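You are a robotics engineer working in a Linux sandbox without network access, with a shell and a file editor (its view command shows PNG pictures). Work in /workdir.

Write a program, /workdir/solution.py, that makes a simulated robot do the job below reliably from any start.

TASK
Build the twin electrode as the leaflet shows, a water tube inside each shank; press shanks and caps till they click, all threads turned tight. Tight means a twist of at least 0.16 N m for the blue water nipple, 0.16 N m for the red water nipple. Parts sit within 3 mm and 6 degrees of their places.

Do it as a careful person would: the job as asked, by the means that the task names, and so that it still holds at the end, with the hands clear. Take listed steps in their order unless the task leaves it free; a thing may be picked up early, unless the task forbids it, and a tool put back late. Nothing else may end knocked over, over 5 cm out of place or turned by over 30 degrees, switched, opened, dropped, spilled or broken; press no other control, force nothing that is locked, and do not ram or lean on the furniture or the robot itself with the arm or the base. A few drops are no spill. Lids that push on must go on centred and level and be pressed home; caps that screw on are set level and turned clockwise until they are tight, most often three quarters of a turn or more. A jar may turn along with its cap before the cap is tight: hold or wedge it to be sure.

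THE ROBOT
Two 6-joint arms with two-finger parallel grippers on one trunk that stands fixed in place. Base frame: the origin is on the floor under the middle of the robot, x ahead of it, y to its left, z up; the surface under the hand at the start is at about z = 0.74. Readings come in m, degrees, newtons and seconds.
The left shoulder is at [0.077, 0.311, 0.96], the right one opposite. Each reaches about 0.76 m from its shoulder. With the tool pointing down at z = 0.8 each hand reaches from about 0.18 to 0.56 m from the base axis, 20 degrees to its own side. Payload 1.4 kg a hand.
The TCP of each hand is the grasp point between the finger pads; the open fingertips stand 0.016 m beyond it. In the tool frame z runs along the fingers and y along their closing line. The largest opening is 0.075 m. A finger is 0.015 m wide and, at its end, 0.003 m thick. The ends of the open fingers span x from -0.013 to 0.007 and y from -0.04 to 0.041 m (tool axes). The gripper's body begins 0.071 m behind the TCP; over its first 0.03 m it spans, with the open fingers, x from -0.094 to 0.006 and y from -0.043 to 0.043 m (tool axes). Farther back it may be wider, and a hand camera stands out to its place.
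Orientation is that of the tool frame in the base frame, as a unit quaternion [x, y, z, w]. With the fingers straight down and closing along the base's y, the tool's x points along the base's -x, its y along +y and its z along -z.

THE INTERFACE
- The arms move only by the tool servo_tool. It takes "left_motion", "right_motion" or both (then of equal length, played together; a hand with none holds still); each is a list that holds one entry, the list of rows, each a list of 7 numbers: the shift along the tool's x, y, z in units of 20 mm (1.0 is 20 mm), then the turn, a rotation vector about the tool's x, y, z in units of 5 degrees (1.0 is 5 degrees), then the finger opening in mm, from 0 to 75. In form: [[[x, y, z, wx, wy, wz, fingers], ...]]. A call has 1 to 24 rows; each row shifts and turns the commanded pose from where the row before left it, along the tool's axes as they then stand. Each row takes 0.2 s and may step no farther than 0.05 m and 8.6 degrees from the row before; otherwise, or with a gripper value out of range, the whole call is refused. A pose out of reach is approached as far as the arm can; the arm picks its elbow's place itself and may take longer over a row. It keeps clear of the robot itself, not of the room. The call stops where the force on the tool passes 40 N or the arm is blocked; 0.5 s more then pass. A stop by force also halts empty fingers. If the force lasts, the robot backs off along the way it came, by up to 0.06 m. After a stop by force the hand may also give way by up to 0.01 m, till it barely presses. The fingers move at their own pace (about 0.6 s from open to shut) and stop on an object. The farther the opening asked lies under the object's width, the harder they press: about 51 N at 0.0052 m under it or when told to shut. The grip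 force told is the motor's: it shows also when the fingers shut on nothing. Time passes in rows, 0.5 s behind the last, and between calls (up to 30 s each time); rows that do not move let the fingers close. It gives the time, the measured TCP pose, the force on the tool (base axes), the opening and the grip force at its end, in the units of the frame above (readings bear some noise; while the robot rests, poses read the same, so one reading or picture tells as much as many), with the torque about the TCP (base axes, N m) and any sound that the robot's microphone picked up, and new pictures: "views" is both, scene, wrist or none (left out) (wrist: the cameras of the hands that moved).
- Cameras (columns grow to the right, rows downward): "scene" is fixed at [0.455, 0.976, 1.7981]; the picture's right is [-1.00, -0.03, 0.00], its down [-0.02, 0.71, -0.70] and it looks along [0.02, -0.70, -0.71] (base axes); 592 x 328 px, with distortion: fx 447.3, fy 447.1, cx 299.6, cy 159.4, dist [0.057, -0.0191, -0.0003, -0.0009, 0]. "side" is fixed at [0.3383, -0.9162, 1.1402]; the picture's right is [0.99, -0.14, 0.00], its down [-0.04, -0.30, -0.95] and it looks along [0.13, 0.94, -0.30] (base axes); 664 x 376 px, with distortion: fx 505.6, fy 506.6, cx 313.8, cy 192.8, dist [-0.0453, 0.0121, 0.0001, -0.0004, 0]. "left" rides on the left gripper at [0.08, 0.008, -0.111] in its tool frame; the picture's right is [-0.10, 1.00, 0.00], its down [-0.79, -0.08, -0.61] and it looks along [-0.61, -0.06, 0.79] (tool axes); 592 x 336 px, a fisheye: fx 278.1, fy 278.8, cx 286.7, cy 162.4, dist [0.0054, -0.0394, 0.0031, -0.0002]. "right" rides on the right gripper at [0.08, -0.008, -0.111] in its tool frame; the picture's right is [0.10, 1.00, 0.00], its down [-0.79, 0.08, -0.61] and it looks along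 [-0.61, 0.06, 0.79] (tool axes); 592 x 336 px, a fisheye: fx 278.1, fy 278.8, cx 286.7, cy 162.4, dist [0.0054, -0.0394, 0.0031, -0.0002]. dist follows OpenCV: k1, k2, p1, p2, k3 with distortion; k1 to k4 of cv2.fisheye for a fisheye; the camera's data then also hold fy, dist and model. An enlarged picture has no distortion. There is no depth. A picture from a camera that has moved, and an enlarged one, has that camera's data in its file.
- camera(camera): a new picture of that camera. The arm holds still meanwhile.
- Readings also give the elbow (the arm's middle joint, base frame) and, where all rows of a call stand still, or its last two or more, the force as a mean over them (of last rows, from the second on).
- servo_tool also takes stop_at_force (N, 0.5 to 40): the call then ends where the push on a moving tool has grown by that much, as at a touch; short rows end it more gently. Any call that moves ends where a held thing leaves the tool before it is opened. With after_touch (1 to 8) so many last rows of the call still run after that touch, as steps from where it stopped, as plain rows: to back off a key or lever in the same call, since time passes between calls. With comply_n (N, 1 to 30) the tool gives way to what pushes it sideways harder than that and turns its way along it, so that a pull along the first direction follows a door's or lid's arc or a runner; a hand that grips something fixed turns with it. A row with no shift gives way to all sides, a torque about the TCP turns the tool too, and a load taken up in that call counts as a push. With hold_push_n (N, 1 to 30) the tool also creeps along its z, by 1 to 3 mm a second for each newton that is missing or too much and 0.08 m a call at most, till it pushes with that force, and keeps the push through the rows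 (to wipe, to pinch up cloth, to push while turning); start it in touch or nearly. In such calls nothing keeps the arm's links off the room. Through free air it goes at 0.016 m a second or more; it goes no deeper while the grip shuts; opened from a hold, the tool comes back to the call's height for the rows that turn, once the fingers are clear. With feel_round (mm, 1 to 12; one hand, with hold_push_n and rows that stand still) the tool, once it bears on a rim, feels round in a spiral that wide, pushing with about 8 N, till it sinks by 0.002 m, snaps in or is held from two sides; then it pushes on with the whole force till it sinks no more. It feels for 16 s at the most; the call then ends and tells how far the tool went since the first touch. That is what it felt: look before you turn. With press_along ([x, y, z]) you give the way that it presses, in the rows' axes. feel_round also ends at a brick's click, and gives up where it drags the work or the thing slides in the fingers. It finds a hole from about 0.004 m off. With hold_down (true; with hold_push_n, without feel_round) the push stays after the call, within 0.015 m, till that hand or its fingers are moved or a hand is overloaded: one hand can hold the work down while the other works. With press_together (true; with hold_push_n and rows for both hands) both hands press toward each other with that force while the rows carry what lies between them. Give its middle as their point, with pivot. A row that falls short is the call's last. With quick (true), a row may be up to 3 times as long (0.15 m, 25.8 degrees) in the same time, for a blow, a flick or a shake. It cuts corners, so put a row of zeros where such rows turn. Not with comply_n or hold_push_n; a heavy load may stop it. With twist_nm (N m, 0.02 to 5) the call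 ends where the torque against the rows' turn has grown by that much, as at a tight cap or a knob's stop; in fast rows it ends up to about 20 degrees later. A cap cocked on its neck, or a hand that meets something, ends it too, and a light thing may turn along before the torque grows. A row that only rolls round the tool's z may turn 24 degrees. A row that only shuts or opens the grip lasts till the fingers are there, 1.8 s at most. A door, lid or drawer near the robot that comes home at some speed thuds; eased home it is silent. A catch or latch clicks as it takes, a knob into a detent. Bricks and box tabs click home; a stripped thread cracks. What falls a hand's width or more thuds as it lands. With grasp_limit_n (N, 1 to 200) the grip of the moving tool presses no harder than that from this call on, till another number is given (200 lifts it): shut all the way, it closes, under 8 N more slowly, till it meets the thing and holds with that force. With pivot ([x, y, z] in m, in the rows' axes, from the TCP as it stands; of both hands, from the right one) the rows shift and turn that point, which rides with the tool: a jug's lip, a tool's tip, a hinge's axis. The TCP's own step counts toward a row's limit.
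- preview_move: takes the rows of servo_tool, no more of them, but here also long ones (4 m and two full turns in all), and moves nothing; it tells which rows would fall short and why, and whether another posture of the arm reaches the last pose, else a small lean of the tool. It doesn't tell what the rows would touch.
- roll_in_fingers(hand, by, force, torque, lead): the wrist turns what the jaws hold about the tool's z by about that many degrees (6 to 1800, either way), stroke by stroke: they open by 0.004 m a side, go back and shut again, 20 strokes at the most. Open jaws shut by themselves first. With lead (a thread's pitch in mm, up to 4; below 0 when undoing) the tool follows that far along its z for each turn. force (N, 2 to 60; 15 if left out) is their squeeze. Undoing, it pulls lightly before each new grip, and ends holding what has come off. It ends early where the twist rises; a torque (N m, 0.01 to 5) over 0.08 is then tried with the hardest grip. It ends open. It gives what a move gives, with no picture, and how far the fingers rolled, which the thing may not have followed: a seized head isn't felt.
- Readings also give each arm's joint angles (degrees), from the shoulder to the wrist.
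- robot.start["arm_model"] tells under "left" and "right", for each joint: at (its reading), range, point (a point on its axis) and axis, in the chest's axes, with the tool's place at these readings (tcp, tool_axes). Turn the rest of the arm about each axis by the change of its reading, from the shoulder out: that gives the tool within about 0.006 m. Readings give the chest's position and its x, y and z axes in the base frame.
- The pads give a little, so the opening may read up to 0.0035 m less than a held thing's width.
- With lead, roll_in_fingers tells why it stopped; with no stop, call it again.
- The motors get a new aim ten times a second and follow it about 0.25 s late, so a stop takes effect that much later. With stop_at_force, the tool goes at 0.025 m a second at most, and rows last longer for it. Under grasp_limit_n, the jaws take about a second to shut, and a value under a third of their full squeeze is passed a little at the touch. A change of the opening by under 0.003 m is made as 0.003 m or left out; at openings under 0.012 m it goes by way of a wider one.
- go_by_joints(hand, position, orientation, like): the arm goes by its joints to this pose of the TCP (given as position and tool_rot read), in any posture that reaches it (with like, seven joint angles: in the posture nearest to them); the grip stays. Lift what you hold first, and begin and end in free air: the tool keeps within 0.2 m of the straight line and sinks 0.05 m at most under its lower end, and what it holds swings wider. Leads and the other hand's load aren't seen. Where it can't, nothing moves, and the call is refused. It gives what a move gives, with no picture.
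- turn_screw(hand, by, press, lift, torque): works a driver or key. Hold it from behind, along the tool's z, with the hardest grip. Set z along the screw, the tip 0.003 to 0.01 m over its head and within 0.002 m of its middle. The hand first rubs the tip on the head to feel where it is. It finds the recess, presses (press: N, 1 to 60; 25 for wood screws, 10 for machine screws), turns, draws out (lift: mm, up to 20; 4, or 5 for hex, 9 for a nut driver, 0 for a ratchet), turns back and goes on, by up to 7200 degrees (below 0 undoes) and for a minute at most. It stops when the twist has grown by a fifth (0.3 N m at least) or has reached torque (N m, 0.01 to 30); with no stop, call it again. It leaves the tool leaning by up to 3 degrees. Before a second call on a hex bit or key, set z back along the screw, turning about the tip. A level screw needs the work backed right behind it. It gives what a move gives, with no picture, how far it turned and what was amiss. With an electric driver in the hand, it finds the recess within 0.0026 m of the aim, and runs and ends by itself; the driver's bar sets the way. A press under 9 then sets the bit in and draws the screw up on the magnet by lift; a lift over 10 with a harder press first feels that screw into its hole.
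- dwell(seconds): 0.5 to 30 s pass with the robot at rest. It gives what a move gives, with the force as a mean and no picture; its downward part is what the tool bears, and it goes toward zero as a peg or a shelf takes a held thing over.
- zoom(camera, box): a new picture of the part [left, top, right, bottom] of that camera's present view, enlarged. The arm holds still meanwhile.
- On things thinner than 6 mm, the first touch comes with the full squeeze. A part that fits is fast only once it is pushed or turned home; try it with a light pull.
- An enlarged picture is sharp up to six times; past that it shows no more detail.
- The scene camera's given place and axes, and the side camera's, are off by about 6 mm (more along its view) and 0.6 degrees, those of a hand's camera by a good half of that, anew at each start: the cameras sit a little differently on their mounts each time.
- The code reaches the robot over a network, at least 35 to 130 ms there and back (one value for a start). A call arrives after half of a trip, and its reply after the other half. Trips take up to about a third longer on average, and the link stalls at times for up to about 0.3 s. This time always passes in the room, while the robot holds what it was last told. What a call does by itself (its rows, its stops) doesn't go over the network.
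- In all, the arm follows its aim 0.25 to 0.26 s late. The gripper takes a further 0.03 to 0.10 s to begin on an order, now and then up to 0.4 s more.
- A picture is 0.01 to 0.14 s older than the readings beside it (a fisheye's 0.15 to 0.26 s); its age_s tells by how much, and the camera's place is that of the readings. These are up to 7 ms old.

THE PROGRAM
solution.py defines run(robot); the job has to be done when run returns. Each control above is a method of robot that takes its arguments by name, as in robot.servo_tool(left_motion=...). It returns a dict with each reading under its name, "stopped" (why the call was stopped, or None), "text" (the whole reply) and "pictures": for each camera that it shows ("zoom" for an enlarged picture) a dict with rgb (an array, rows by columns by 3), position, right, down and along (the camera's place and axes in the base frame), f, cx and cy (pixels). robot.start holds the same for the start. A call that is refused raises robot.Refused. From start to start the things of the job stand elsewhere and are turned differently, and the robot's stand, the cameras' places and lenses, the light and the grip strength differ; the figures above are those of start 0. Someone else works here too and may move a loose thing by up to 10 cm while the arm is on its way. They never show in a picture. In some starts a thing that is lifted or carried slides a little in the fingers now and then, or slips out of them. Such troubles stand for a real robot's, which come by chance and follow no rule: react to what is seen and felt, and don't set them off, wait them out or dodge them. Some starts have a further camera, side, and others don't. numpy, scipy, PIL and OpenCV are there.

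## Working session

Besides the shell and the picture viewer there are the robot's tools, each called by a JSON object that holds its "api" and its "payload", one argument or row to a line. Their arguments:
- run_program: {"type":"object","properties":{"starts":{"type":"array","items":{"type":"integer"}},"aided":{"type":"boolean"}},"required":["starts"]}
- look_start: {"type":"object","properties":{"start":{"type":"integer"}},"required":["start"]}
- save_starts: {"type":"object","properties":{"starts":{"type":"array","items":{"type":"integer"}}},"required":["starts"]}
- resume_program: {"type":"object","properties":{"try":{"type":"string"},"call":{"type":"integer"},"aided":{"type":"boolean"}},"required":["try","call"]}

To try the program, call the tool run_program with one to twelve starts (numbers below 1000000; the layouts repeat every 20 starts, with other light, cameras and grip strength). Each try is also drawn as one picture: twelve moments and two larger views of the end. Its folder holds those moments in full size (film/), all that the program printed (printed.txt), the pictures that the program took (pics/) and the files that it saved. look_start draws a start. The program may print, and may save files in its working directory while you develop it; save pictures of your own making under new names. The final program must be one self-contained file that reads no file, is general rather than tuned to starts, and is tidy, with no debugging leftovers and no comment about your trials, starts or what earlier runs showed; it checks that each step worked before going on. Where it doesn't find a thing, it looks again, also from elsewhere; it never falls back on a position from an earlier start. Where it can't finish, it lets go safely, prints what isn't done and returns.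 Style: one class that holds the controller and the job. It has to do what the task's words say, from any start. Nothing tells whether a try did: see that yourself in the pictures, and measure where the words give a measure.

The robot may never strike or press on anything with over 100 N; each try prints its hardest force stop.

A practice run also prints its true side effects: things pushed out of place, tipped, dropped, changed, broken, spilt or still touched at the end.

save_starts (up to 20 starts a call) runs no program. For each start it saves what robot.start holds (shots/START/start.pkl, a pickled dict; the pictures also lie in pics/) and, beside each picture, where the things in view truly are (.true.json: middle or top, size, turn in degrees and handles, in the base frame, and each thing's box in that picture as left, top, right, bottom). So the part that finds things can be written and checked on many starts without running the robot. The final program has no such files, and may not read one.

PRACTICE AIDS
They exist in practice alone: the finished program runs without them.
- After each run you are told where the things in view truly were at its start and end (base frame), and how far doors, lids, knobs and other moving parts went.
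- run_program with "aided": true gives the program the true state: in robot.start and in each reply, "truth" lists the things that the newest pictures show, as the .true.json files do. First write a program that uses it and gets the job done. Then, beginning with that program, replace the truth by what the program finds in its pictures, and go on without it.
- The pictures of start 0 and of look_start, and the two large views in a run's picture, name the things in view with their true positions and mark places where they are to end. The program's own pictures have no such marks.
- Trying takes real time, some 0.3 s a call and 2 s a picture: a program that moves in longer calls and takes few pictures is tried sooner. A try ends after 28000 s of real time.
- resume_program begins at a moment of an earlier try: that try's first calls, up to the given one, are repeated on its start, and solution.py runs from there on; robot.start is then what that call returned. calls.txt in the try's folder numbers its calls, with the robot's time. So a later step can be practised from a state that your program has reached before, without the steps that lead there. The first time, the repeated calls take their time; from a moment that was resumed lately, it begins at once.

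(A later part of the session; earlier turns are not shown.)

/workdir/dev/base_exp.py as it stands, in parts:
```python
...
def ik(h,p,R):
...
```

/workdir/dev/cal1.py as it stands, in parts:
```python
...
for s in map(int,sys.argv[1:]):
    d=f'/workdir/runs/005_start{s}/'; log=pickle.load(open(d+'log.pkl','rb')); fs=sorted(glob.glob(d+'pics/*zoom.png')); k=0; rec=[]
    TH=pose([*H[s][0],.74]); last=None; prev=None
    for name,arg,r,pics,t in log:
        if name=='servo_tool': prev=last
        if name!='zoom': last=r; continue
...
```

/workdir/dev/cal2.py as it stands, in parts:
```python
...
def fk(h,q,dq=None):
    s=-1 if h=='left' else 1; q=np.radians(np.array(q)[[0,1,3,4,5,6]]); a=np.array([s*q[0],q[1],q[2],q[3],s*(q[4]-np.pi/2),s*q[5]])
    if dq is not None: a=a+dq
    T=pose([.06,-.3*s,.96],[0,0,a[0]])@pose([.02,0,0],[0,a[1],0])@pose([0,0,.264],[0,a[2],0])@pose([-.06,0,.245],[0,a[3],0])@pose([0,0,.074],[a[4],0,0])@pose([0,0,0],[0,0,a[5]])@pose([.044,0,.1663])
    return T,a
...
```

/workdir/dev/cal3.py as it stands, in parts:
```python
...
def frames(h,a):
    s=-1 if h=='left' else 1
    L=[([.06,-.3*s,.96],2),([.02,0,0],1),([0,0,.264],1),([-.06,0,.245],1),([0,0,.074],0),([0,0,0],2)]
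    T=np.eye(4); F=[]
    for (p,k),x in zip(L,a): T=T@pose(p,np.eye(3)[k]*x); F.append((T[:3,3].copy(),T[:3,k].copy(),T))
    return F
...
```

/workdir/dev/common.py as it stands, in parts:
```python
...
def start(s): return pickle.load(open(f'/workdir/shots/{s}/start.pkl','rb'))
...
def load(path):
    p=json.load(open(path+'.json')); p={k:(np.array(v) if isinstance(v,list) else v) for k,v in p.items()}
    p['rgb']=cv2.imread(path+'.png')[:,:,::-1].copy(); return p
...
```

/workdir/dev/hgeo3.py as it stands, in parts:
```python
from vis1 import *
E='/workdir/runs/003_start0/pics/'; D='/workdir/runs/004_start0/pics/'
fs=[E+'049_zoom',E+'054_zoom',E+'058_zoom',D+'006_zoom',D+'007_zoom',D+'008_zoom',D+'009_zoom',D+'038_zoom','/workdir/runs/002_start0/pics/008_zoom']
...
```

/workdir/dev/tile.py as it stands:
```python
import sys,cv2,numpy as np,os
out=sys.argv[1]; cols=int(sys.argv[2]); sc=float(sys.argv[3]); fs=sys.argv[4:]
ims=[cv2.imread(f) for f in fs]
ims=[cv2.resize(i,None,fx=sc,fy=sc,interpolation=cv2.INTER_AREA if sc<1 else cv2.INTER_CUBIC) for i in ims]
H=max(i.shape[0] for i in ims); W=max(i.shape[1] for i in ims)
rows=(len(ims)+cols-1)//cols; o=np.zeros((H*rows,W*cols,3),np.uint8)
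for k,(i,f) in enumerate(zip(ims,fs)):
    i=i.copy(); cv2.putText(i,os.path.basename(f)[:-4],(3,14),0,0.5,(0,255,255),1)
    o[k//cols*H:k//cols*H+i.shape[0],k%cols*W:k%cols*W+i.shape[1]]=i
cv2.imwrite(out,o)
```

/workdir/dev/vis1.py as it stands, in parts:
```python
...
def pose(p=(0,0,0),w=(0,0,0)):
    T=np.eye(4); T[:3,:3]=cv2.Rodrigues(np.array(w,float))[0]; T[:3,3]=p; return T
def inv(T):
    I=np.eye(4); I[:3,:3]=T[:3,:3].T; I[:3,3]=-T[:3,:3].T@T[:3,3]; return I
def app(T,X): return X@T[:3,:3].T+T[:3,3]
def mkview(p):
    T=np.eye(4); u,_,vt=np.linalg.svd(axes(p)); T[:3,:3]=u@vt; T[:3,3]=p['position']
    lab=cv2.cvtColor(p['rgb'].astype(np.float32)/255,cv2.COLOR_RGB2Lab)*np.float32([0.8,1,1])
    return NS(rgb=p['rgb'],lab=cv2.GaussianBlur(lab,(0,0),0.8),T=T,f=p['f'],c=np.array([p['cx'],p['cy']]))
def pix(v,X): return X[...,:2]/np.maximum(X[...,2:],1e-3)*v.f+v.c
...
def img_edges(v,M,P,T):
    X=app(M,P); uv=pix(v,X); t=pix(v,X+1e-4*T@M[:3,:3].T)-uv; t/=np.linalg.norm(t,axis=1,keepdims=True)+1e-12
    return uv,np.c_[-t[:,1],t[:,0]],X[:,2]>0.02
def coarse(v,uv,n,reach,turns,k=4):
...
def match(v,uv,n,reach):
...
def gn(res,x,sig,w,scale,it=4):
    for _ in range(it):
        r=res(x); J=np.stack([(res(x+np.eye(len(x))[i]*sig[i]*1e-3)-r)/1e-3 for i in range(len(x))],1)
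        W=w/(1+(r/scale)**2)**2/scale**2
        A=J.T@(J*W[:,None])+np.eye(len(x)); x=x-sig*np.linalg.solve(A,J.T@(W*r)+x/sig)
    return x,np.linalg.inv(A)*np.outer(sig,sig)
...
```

View /workdir/dev/t.png

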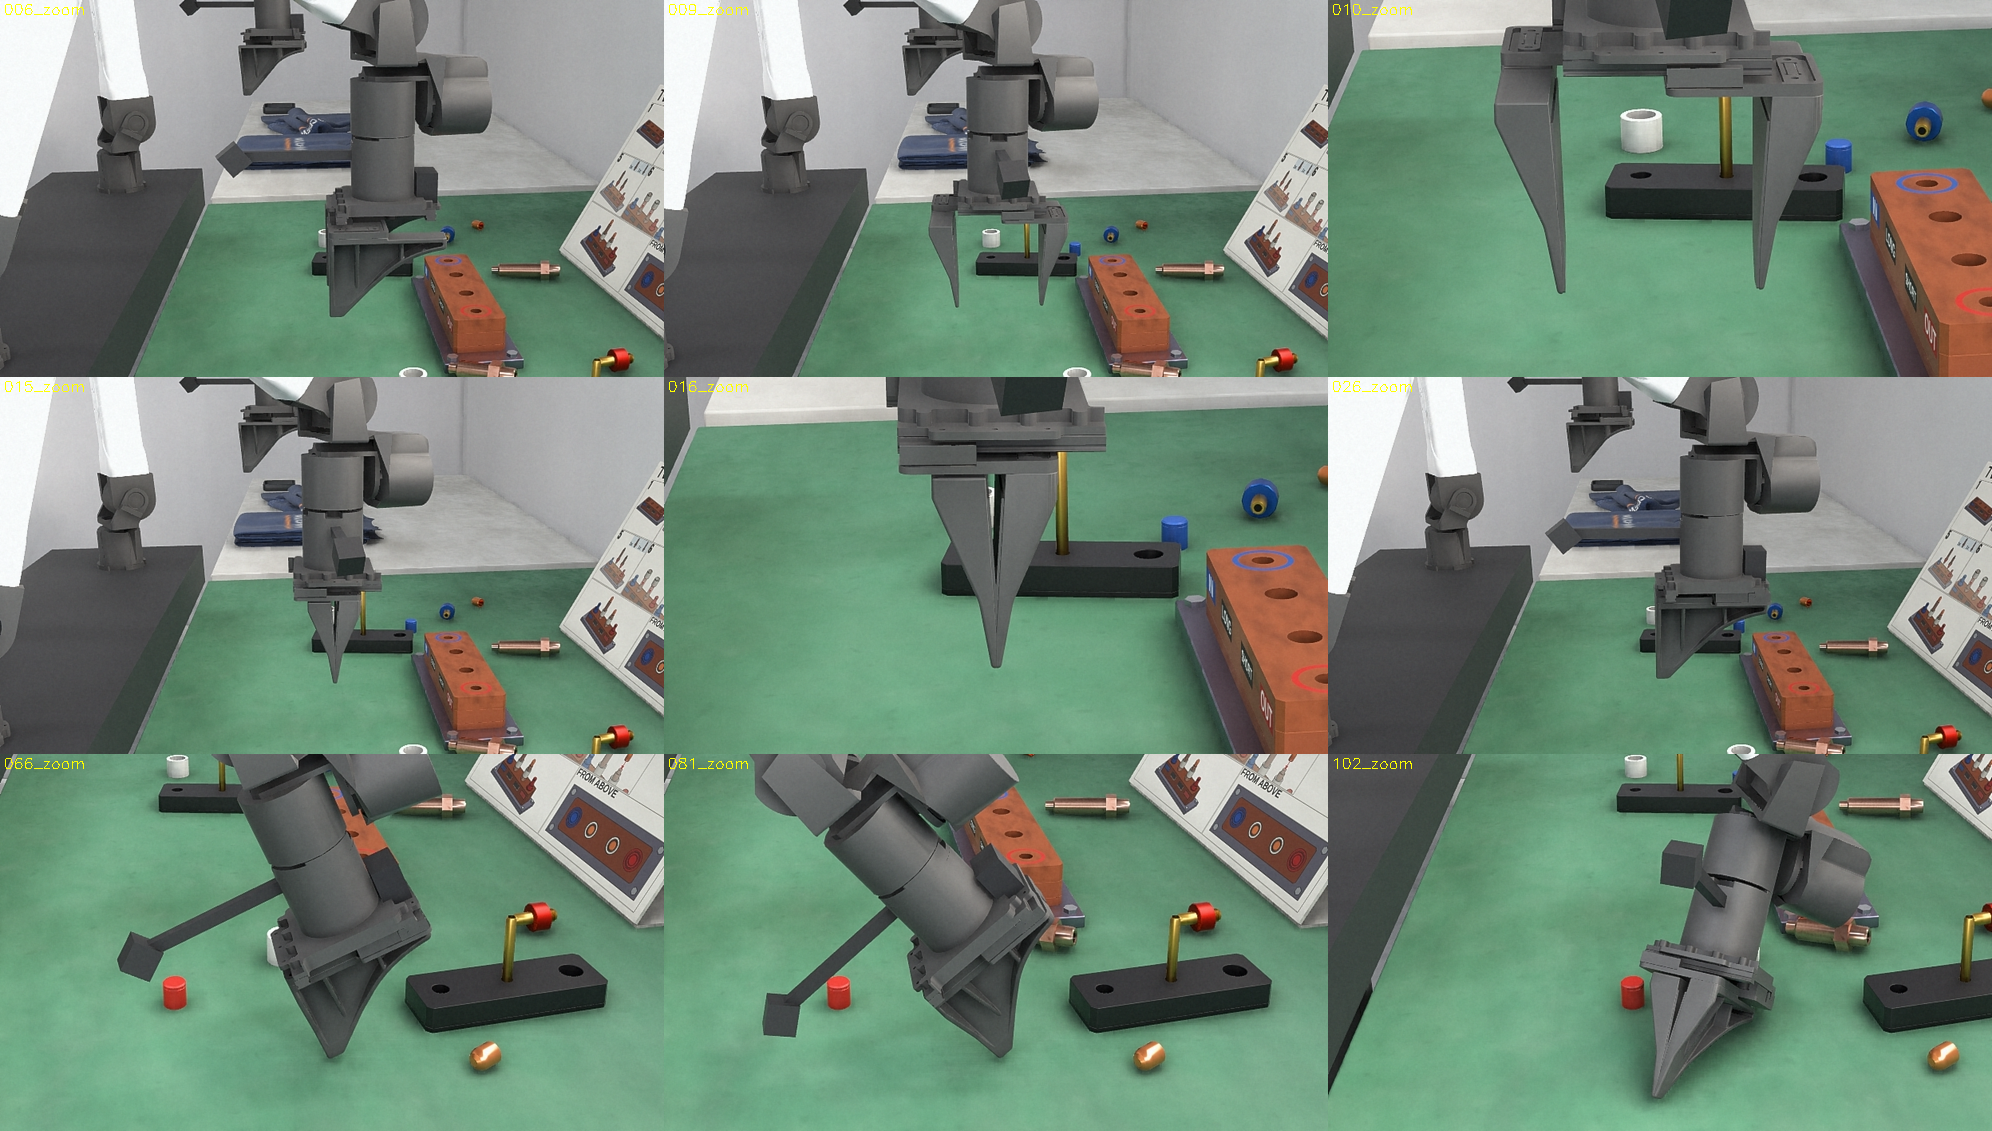

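```bash
cd /workdir/dev; cat > hand.py <<'EOF'
from cal2 import *
D='/workdir/runs/006_start0/'
log=pickle.load(open(D+'log.pkl','rb'))
rec=pickle.load(open('cal_0.pkl','rb')); TH=pose([.52,-.002,.74],[0,0,-.0027]); Tside=TH@inv(rec[1]['M']); Tscene=TH@inv(rec[0]['M'])
dq=np.radians([-0.26,0.37,0.8,1.06,0.36,0.34])
fs=sorted(glob.glob(D+'pics/*zoom.png')); k=0; Z={}
for name,arg,r,pics,t in log:
    if name!='zoom': last=r; continue
    Z[int(fs[k][-12:-9])]=(fs[k],last); k+=1
def rect(n,plane,val,lim,res=0.0004):
    f,last=Z[n]; v=mkview(load(f[:-4])); T=fk('right',last['right_joint angles'],dq)[0]
    a=np.arange(lim[0],lim[1],res); z=np.arange(lim[2],lim[3],res); A,ZZ=np.meshgrid(a,z)
    P=np.stack([A,A*0+val,ZZ] if plane=='xz' else [A*0+val,A,ZZ],-1); uv=pix(v,app(inv(Tside)@T,P)).astype(np.float32)
    im=cv2.remap(v.rgb[:,:,::-1],uv[...,0],uv[...,1],cv2.INTER_CUBIC); im=(255*(im/255.)**.7).astype(np.uint8)
    for x in np.arange(-.3,.3,.02):
        c=(0,0,255) if abs(x)<1e-6 else (0,255,255); i=int(round((x-lim[0])/res)); j=int(round((x-lim[2])/res))
        if 0<=i<im.shape[1]: im[::3,i]=c; cv2.putText(im,str(round(x*1e3)),(i,10),0,.35,(255,0,0))
        if 0<=j<im.shape[0]: im[j,::3]=c; cv2.putText(im,str(round(x*1e3)),(0,j),0,.35,(255,0,0))
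    return im
cv2.imwrite('t.png',np.hstack([rect(26,'xz',0,(-.15,.13,-.24,.03)),rect(10,'yz',0.003,(-.08,.08,-.24,.03)),rect(16,'yz',0.003,(-.06,.06,-.24,.03))]))
# stiffness
import importlib.util,sys
sys.path.insert(0,'.'); import base_exp as B
from cal3f import frames
cmd=None; st=start(0); T=pose(st['right_position']); T[:3,:3]=Rot.from_quat(st['right_tool_rot']).as_matrix()
for name,arg,r,pics,t in log:
    if name=='servo_tool' and 'right_motion' in arg:
        for row in arg['right_motion'][0]: T=T@pose(np.array(row[:3])*.02,np.radians(row[3:6])*5)
    if name=='dwell' and r['right_ft_force'][2]>5:
        Tr,a=fk('right',r['right_joint angles']); qc=np.radians(B.ik('right',T[:3,3],T[:3,:3])); F=frames('right',a)
        tau=np.array([ax@(np.cross(Tr[:3,3]-p,r['right_ft_force'])+r['right_moment']) for p,ax,_ in F])
        print(np.degrees(a-qc).round(1),tau.round(2),(tau/(a-qc)).round(0))
for n,uv in [(6,(203,168)),(6,(204,205)),(6,(97,376)),(6,(140,376)),(6,(52,173))]:
    v=mkview(load(Z[n][0][:-4])); d=Tside[:3,:3]@np.r_[(uv-v.c)/v.f,1]; o=Tside[:3,3]; print([ (o+d*(y-o[1])/d[1]).round(3) for y in (.38,.42,.46)])
EOF
sed -n '1,/^def torques/p' cal3.py | head -n -1 > cal3f.py; python3 hand.py
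```

```text
[-0.1 -2.4 -0.4  2.3  0.  -0. ] [ 0.19 -2.88 -0.81  0.61  0.01 -0.02] [-189.   70.  119.   15.   10.   42.]
[ 0.  -3.7 -0.6  3.8  0.  -0. ] [ 0.13 -4.22 -0.77  1.27 -0.    0.07] [ 176.   65.   80.   19.   -6. -173.]
[ 0.  -4.8 -1.   5.8  0.  -0. ] [-0.02 -6.2  -1.68  1.4   0.02  0.04] [ -26.   74.   93.   14.   35. -100.]
[ 0.1 -1.4 -0.4  1.4  0.2  0. ] [ 0.1  -1.9  -0.76  0.   -0.04  0.03] [ 81.  75. 117.   0. -10.  72.]
[ 0.2 -3.1 -0.5  3.2  0.2  0. ] [ 0.15 -3.76 -0.3   0.8  -0.06 -0.  ] [ 50.  70.  37.  14. -16.  -7.]
[ 0.1 -4.7 -0.6  4.9  0.2  0. ] [-0.03 -6.07 -0.82  1.01 -0.   -0.01] [-21.  74.  83.  12.  -0. -33.]
[ 0.1 -6.3 -0.7  6.7  0.2  0. ] [ 0.03 -7.94 -0.67  1.61 -0.02  0.01] [28. 72. 56. 14. -7. 28.]
[ 0.1 -2.3  0.1  1.8  0.2 -0.2] [-0.4  -3.2  -0.34 -0.22  0.12 -0.01] [-224.   80. -300.   -7.   40.    3.]
[ 0.1 -4.4  0.2  3.6  0.2 -0.2] [ 0.37 -6.64 -0.19 -0.24 -0.28  0.08] [206.  87. -45.  -4. -89. -23.]
[ 0.1 -1.7 -0.1  2.8  0.5  0.2] [ 0.04 -1.23  0.25  0.93  0.29  0.06] [  16.   42. -105.   19.   34.   19.]
[ 0.4 -2.4 -0.5  4.8  1.3  0.3] [ 0.51 -2.09  0.08  1.3   0.4   0.1 ] [69. 50. -8. 15. 18. 20.]
[ 0.5 -3.7 -0.6  6.4  1.5  0.4] [ 0.4  -4.29 -0.1   1.55  0.21  0.12] [43. 67. 10. 14.  8. 18.]
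[array([0.168, 0.38 , 0.864]), array([0.163, 0.42 , 0.856]), array([0.157, 0.46 , 0.848])]
[array([0.164, 0.38 , 0.802]), array([0.159, 0.42 , 0.792]), array([0.154, 0.46 , 0.782])]
[array([-0.04 ,  0.38 ,  0.504]), array([-0.051,  0.42 ,  0.485]), array([-0.063,  0.46 ,  0.465])]
[array([0.032, 0.38 , 0.499]), array([0.022, 0.42 , 0.479]), array([0.013, 0.46 , 0.46 ])]
[array([-0.066,  0.38 ,  0.863]), array([-0.078,  0.42 ,  0.855]), array([-0.091,  0.46 ,  0.847])]
```

View /workdir/dev/t.png

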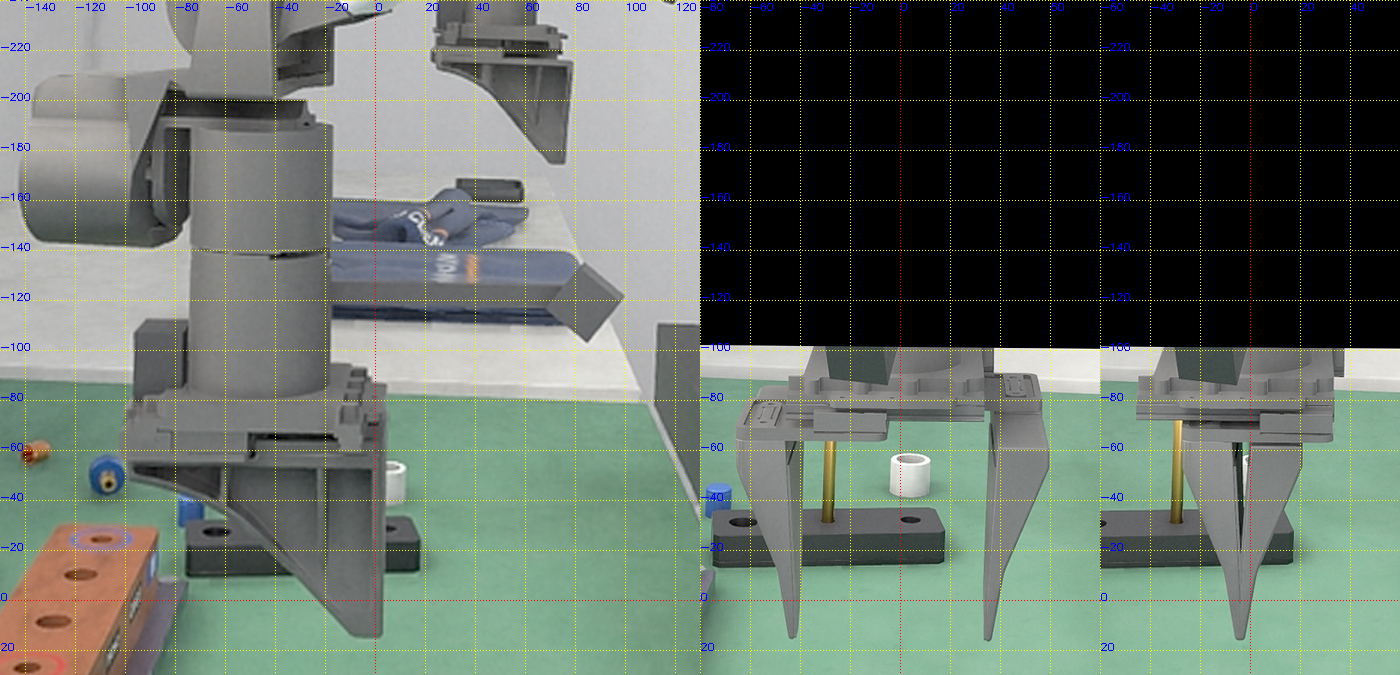

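```bash
cd /workdir
cd dev; cat > pgeo.py <<'EOF'
from cal2 import *
from scipy.spatial import ConvexHull
D='/workdir/runs/004_start0/pics/'
def rev_outline(prof,eye,skip=()):
    rho=np.hypot(eye[0],eye[1]); f0=np.arctan2(eye[1],eye[0]); P=[];T=[];K=[]
    pr=np.vstack([[prof[0][0],0],prof,[prof[-1][0],0]]); d=np.diff(pr,axis=0); N=np.c_[-d[:,1],d[:,0]]/np.linalg.norm(d,axis=1)[:,None]
    a=f0+np.linspace(-np.pi,np.pi,48,endpoint=False)
    face=[n[1]*(rho*np.cos(a-f0)-p[1])+n[0]*(eye[2]-p[0])>0 for n,p in zip(N,pr)]
    for i,(n,p,q) in enumerate(zip(N,pr,pr[1:])):
        if i in skip: continue
        if n[1]>.1:
            c=(p[1]-n[0]*(eye[2]-p[0])/n[1])/rho
            if abs(c)<1:
                t=(np.arange(8)+.5)/8
                for b in(f0+np.arccos(c),f0-np.arccos(c)):
                    A=np.array([p[1]*np.cos(b),p[1]*np.sin(b),p[0]]);B=np.array([q[1]*np.cos(b),q[1]*np.sin(b),q[0]]); P.append(A+t[:,None]*(B-A)); T.append(np.tile((B-A)/np.linalg.norm(B-A),(8,1)))
        if i>0:
            k=(face[i]!=face[i-1])
            P.append(np.c_[p[1]*np.cos(a),p[1]*np.sin(a),a*0+p[0]][k]); T.append(np.c_[-np.sin(a),np.cos(a),a*0][k])
    return np.vstack(P),np.vstack(T)
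def rectify(f,c,ax,L,res=.00008,W=.018):
    v=mkview(load(f)); c=np.array(c); ax=np.array(ax,float); ax/=np.linalg.norm(ax); e=np.cross(ax,c-v.T[:3,3]); e/=np.linalg.norm(e)
    s=np.arange(-L/2-.003,L/2+.003,res); r=np.arange(-W,W,res); S,R=np.meshgrid(s,r)
    uv=pix(v,app(inv(v.T),c+S[...,None]*ax+R[...,None]*e)).astype(np.float32); im=cv2.remap(v.rgb[:,:,::-1],uv[...,0],uv[...,1],cv2.INTER_CUBIC)
    return im
PR={'nip':[(0,5.2),(.8,5.8),(10,5.8),(10,13.2),(24,13.2),(24,5.4),(38.3,5.4),(40,4.2)],
'short':[(0,7.3),(1,8.2),(15,8.8),(15,13.5),(27,13.5),(27,9.6),(64,9.6),(65,8.6),(65,5.5),(74,5.2)],
'long':[(0,7.3),(1,8.2),(15,8.8),(15,13.5),(27,13.5),(27,9.6),(88,9.6),(89,8.6),(89,5.5),(98,5.2)],
'cap':[(0,8),(13,8),(16,7),(20,3)],'dust':[(0,9),(19,9),(20,8)],'sleeve':[(0,14),(24,14)]}
def axis_pose(c,yaw,tilt,L):
    y,t=np.radians([yaw,tilt]); T=pose(c,[0,0,y])@pose([0,0,0],[0,t,0]); return T@pose([0,0,-L/2])
from PIL import Image
jobs=[('014','nip',[.567,.334,.753],-104,90),('050','short',[.517,-.164,.752],148,94),('001','long',[.651,.148,.752],164,92),('056','cap',[.556,-.353,.748],-149,90),('026','dust',[.498,.275,.75],0,0),('032','sleeve',[.367,.345,.752],0,0),('062','nip',[.669,-.158,.753],-173,90),('002','short',[.517,-.164,.752],148,94),('005','dust',[.346,-.24,.75],0,0)]
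ims=[]
for f,k,c,yaw,tilt in jobs:
    v=mkview(load(D+f+'_zoom')); prof=np.array(PR[k])*1e-3; L=prof[-1,0]; best=None
    for flip in([0,180] if tilt else [0]):
        T0=axis_pose(c,yaw+flip,tilt,L); M0=inv(v.T)@T0; ctr=app(M0,np.array([0,0,L/2]))
        M=lambda x: pose(x[:3]+ctr)@pose([0,0,0],x[3:])@pose(-ctr)@M0; x=np.zeros(6); sig=np.array([.01,.01,.01,.05,.05,.05])
        def pts(x):
            P,T=rev_outline(prof,inv(M(x))[:3,3]); uv,n,ok=img_edges(v,M(x),P,T); return P,uv,n
        for rc in(140,30):
            P,uv,n=pts(x); s,tg=coarse(v,uv,n,rc,[-4,0,4]); x,_=gn(lambda x:(pix(v,app(M(x),P))-tg).ravel(),x,sig,np.ones(2*len(P)),40)
        for rc in(12,8,5,4,3):
            P,uv,n=pts(x); tg,w=match(v,uv,n,rc); fr=lambda x:((pix(v,app(M(x),P))-tg)*n).sum(1); x,C=gn(fr,x,sig,w,rc*.5)
        q=(w*(np.abs(fr(x))<1.5)).mean()
        if best is None or q>best[0]: best=(q,flip,M(x),P)
    q,flip,Mb,P=best; print(f,k,round(q,2),flip,np.linalg.norm(Mb[:3,3]),np.linalg.norm(M0[:3,3]))
    uv=pix(v,app(Mb,P)); c=(uv.min(0)+uv.max(0))/2; z=min(600/np.ptp(uv[:,0])/1.1,400/np.ptp(uv[:,1])/1.1)
    A=np.array([[z,0,300-z*c[0]],[0,z,200-z*c[1]]]); im=cv2.warpAffine(v.rgb[:,:,::-1],A,(600,400),flags=cv2.INTER_CUBIC)
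    for u in uv@A[:,:2].T+A[:,2]: cv2.circle(im,(int(u[0]*16),int(u[1]*16)),16,(255,0,255),-1,cv2.LINE_AA,4)
    cv2.putText(im,'%.1f px/mm'%(z*v.f/np.linalg.norm(Mb[:3,3])/1e3),(3,14),0,.5,(0,255,255)); ims.append(im)
cv2.imwrite('t.png',np.vstack([np.hstack(ims[i:i+3]) for i in(0,3,6)]))
EOF
python3 pgeo.py
```

```text
014 nip 0.72 0 0.2242440104411423 0.22601609916207482
050 short 0.69 0 0.21273420357921813 0.21436088018484342
001 long 0.88 0 1.1700047272204017 1.1753148859815141
056 cap 0.86 0 0.21991695305062714 0.20525355905159837
026 dust 1.0 0 0.3165365602992006 0.3159202589262044
032 sleeve 0.83 0 0.31279521089055445 0.3192561823990258
062 nip 0.47 0 0.22945175902436066 0.18617358276133603
002 short 0.57 0 0.8546769912477293 0.8752375257031021
005 dust 1.0 0 0.7945093276812687 0.7857899019458068
```

View /workdir/dev/t.png

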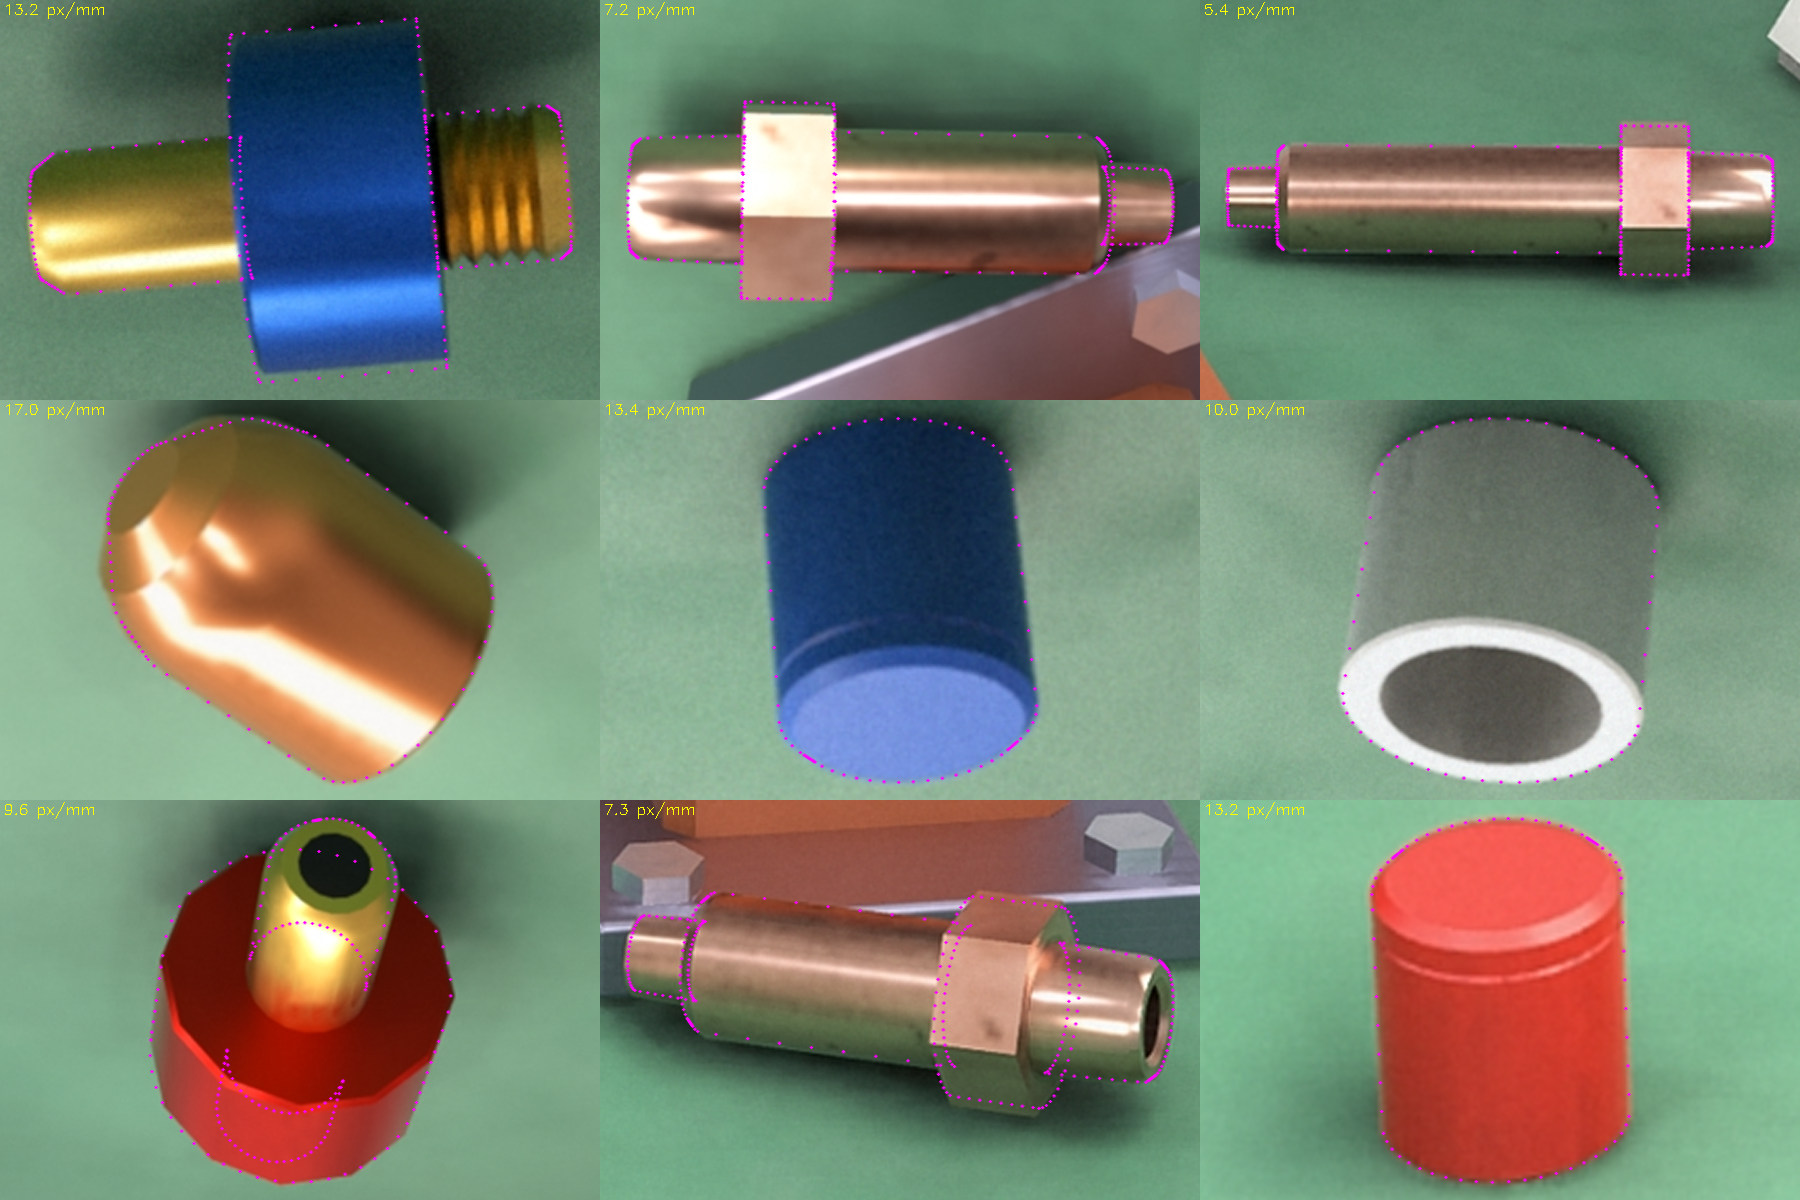

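```bash
cd /workdir; ls; ls dev runs
```

```text
dev
pics
runs
shots
solution.py
start0
dev:
base_exp.py
cal1.py
cal2.py
cal3.py
cal3f.py
cal_0.pkl
cal_1.pkl
cal_12.pkl
cal_9.pkl
common.py
hand.py
hgeo.py
hgeo2.py
hgeo3.py
holder0.py
holders.pkl
kin0.py
pgeo.py
sheet.py
sheet_scene0.png
sheet_scene1.png
sheet_side0.png
sheet_side1.png
t.png
t2.png
tile.py
vis1.py

runs:
002_start0
003_start0
004_start0
005_start0
005_start1
005_start12
005_start9
006_start0
```

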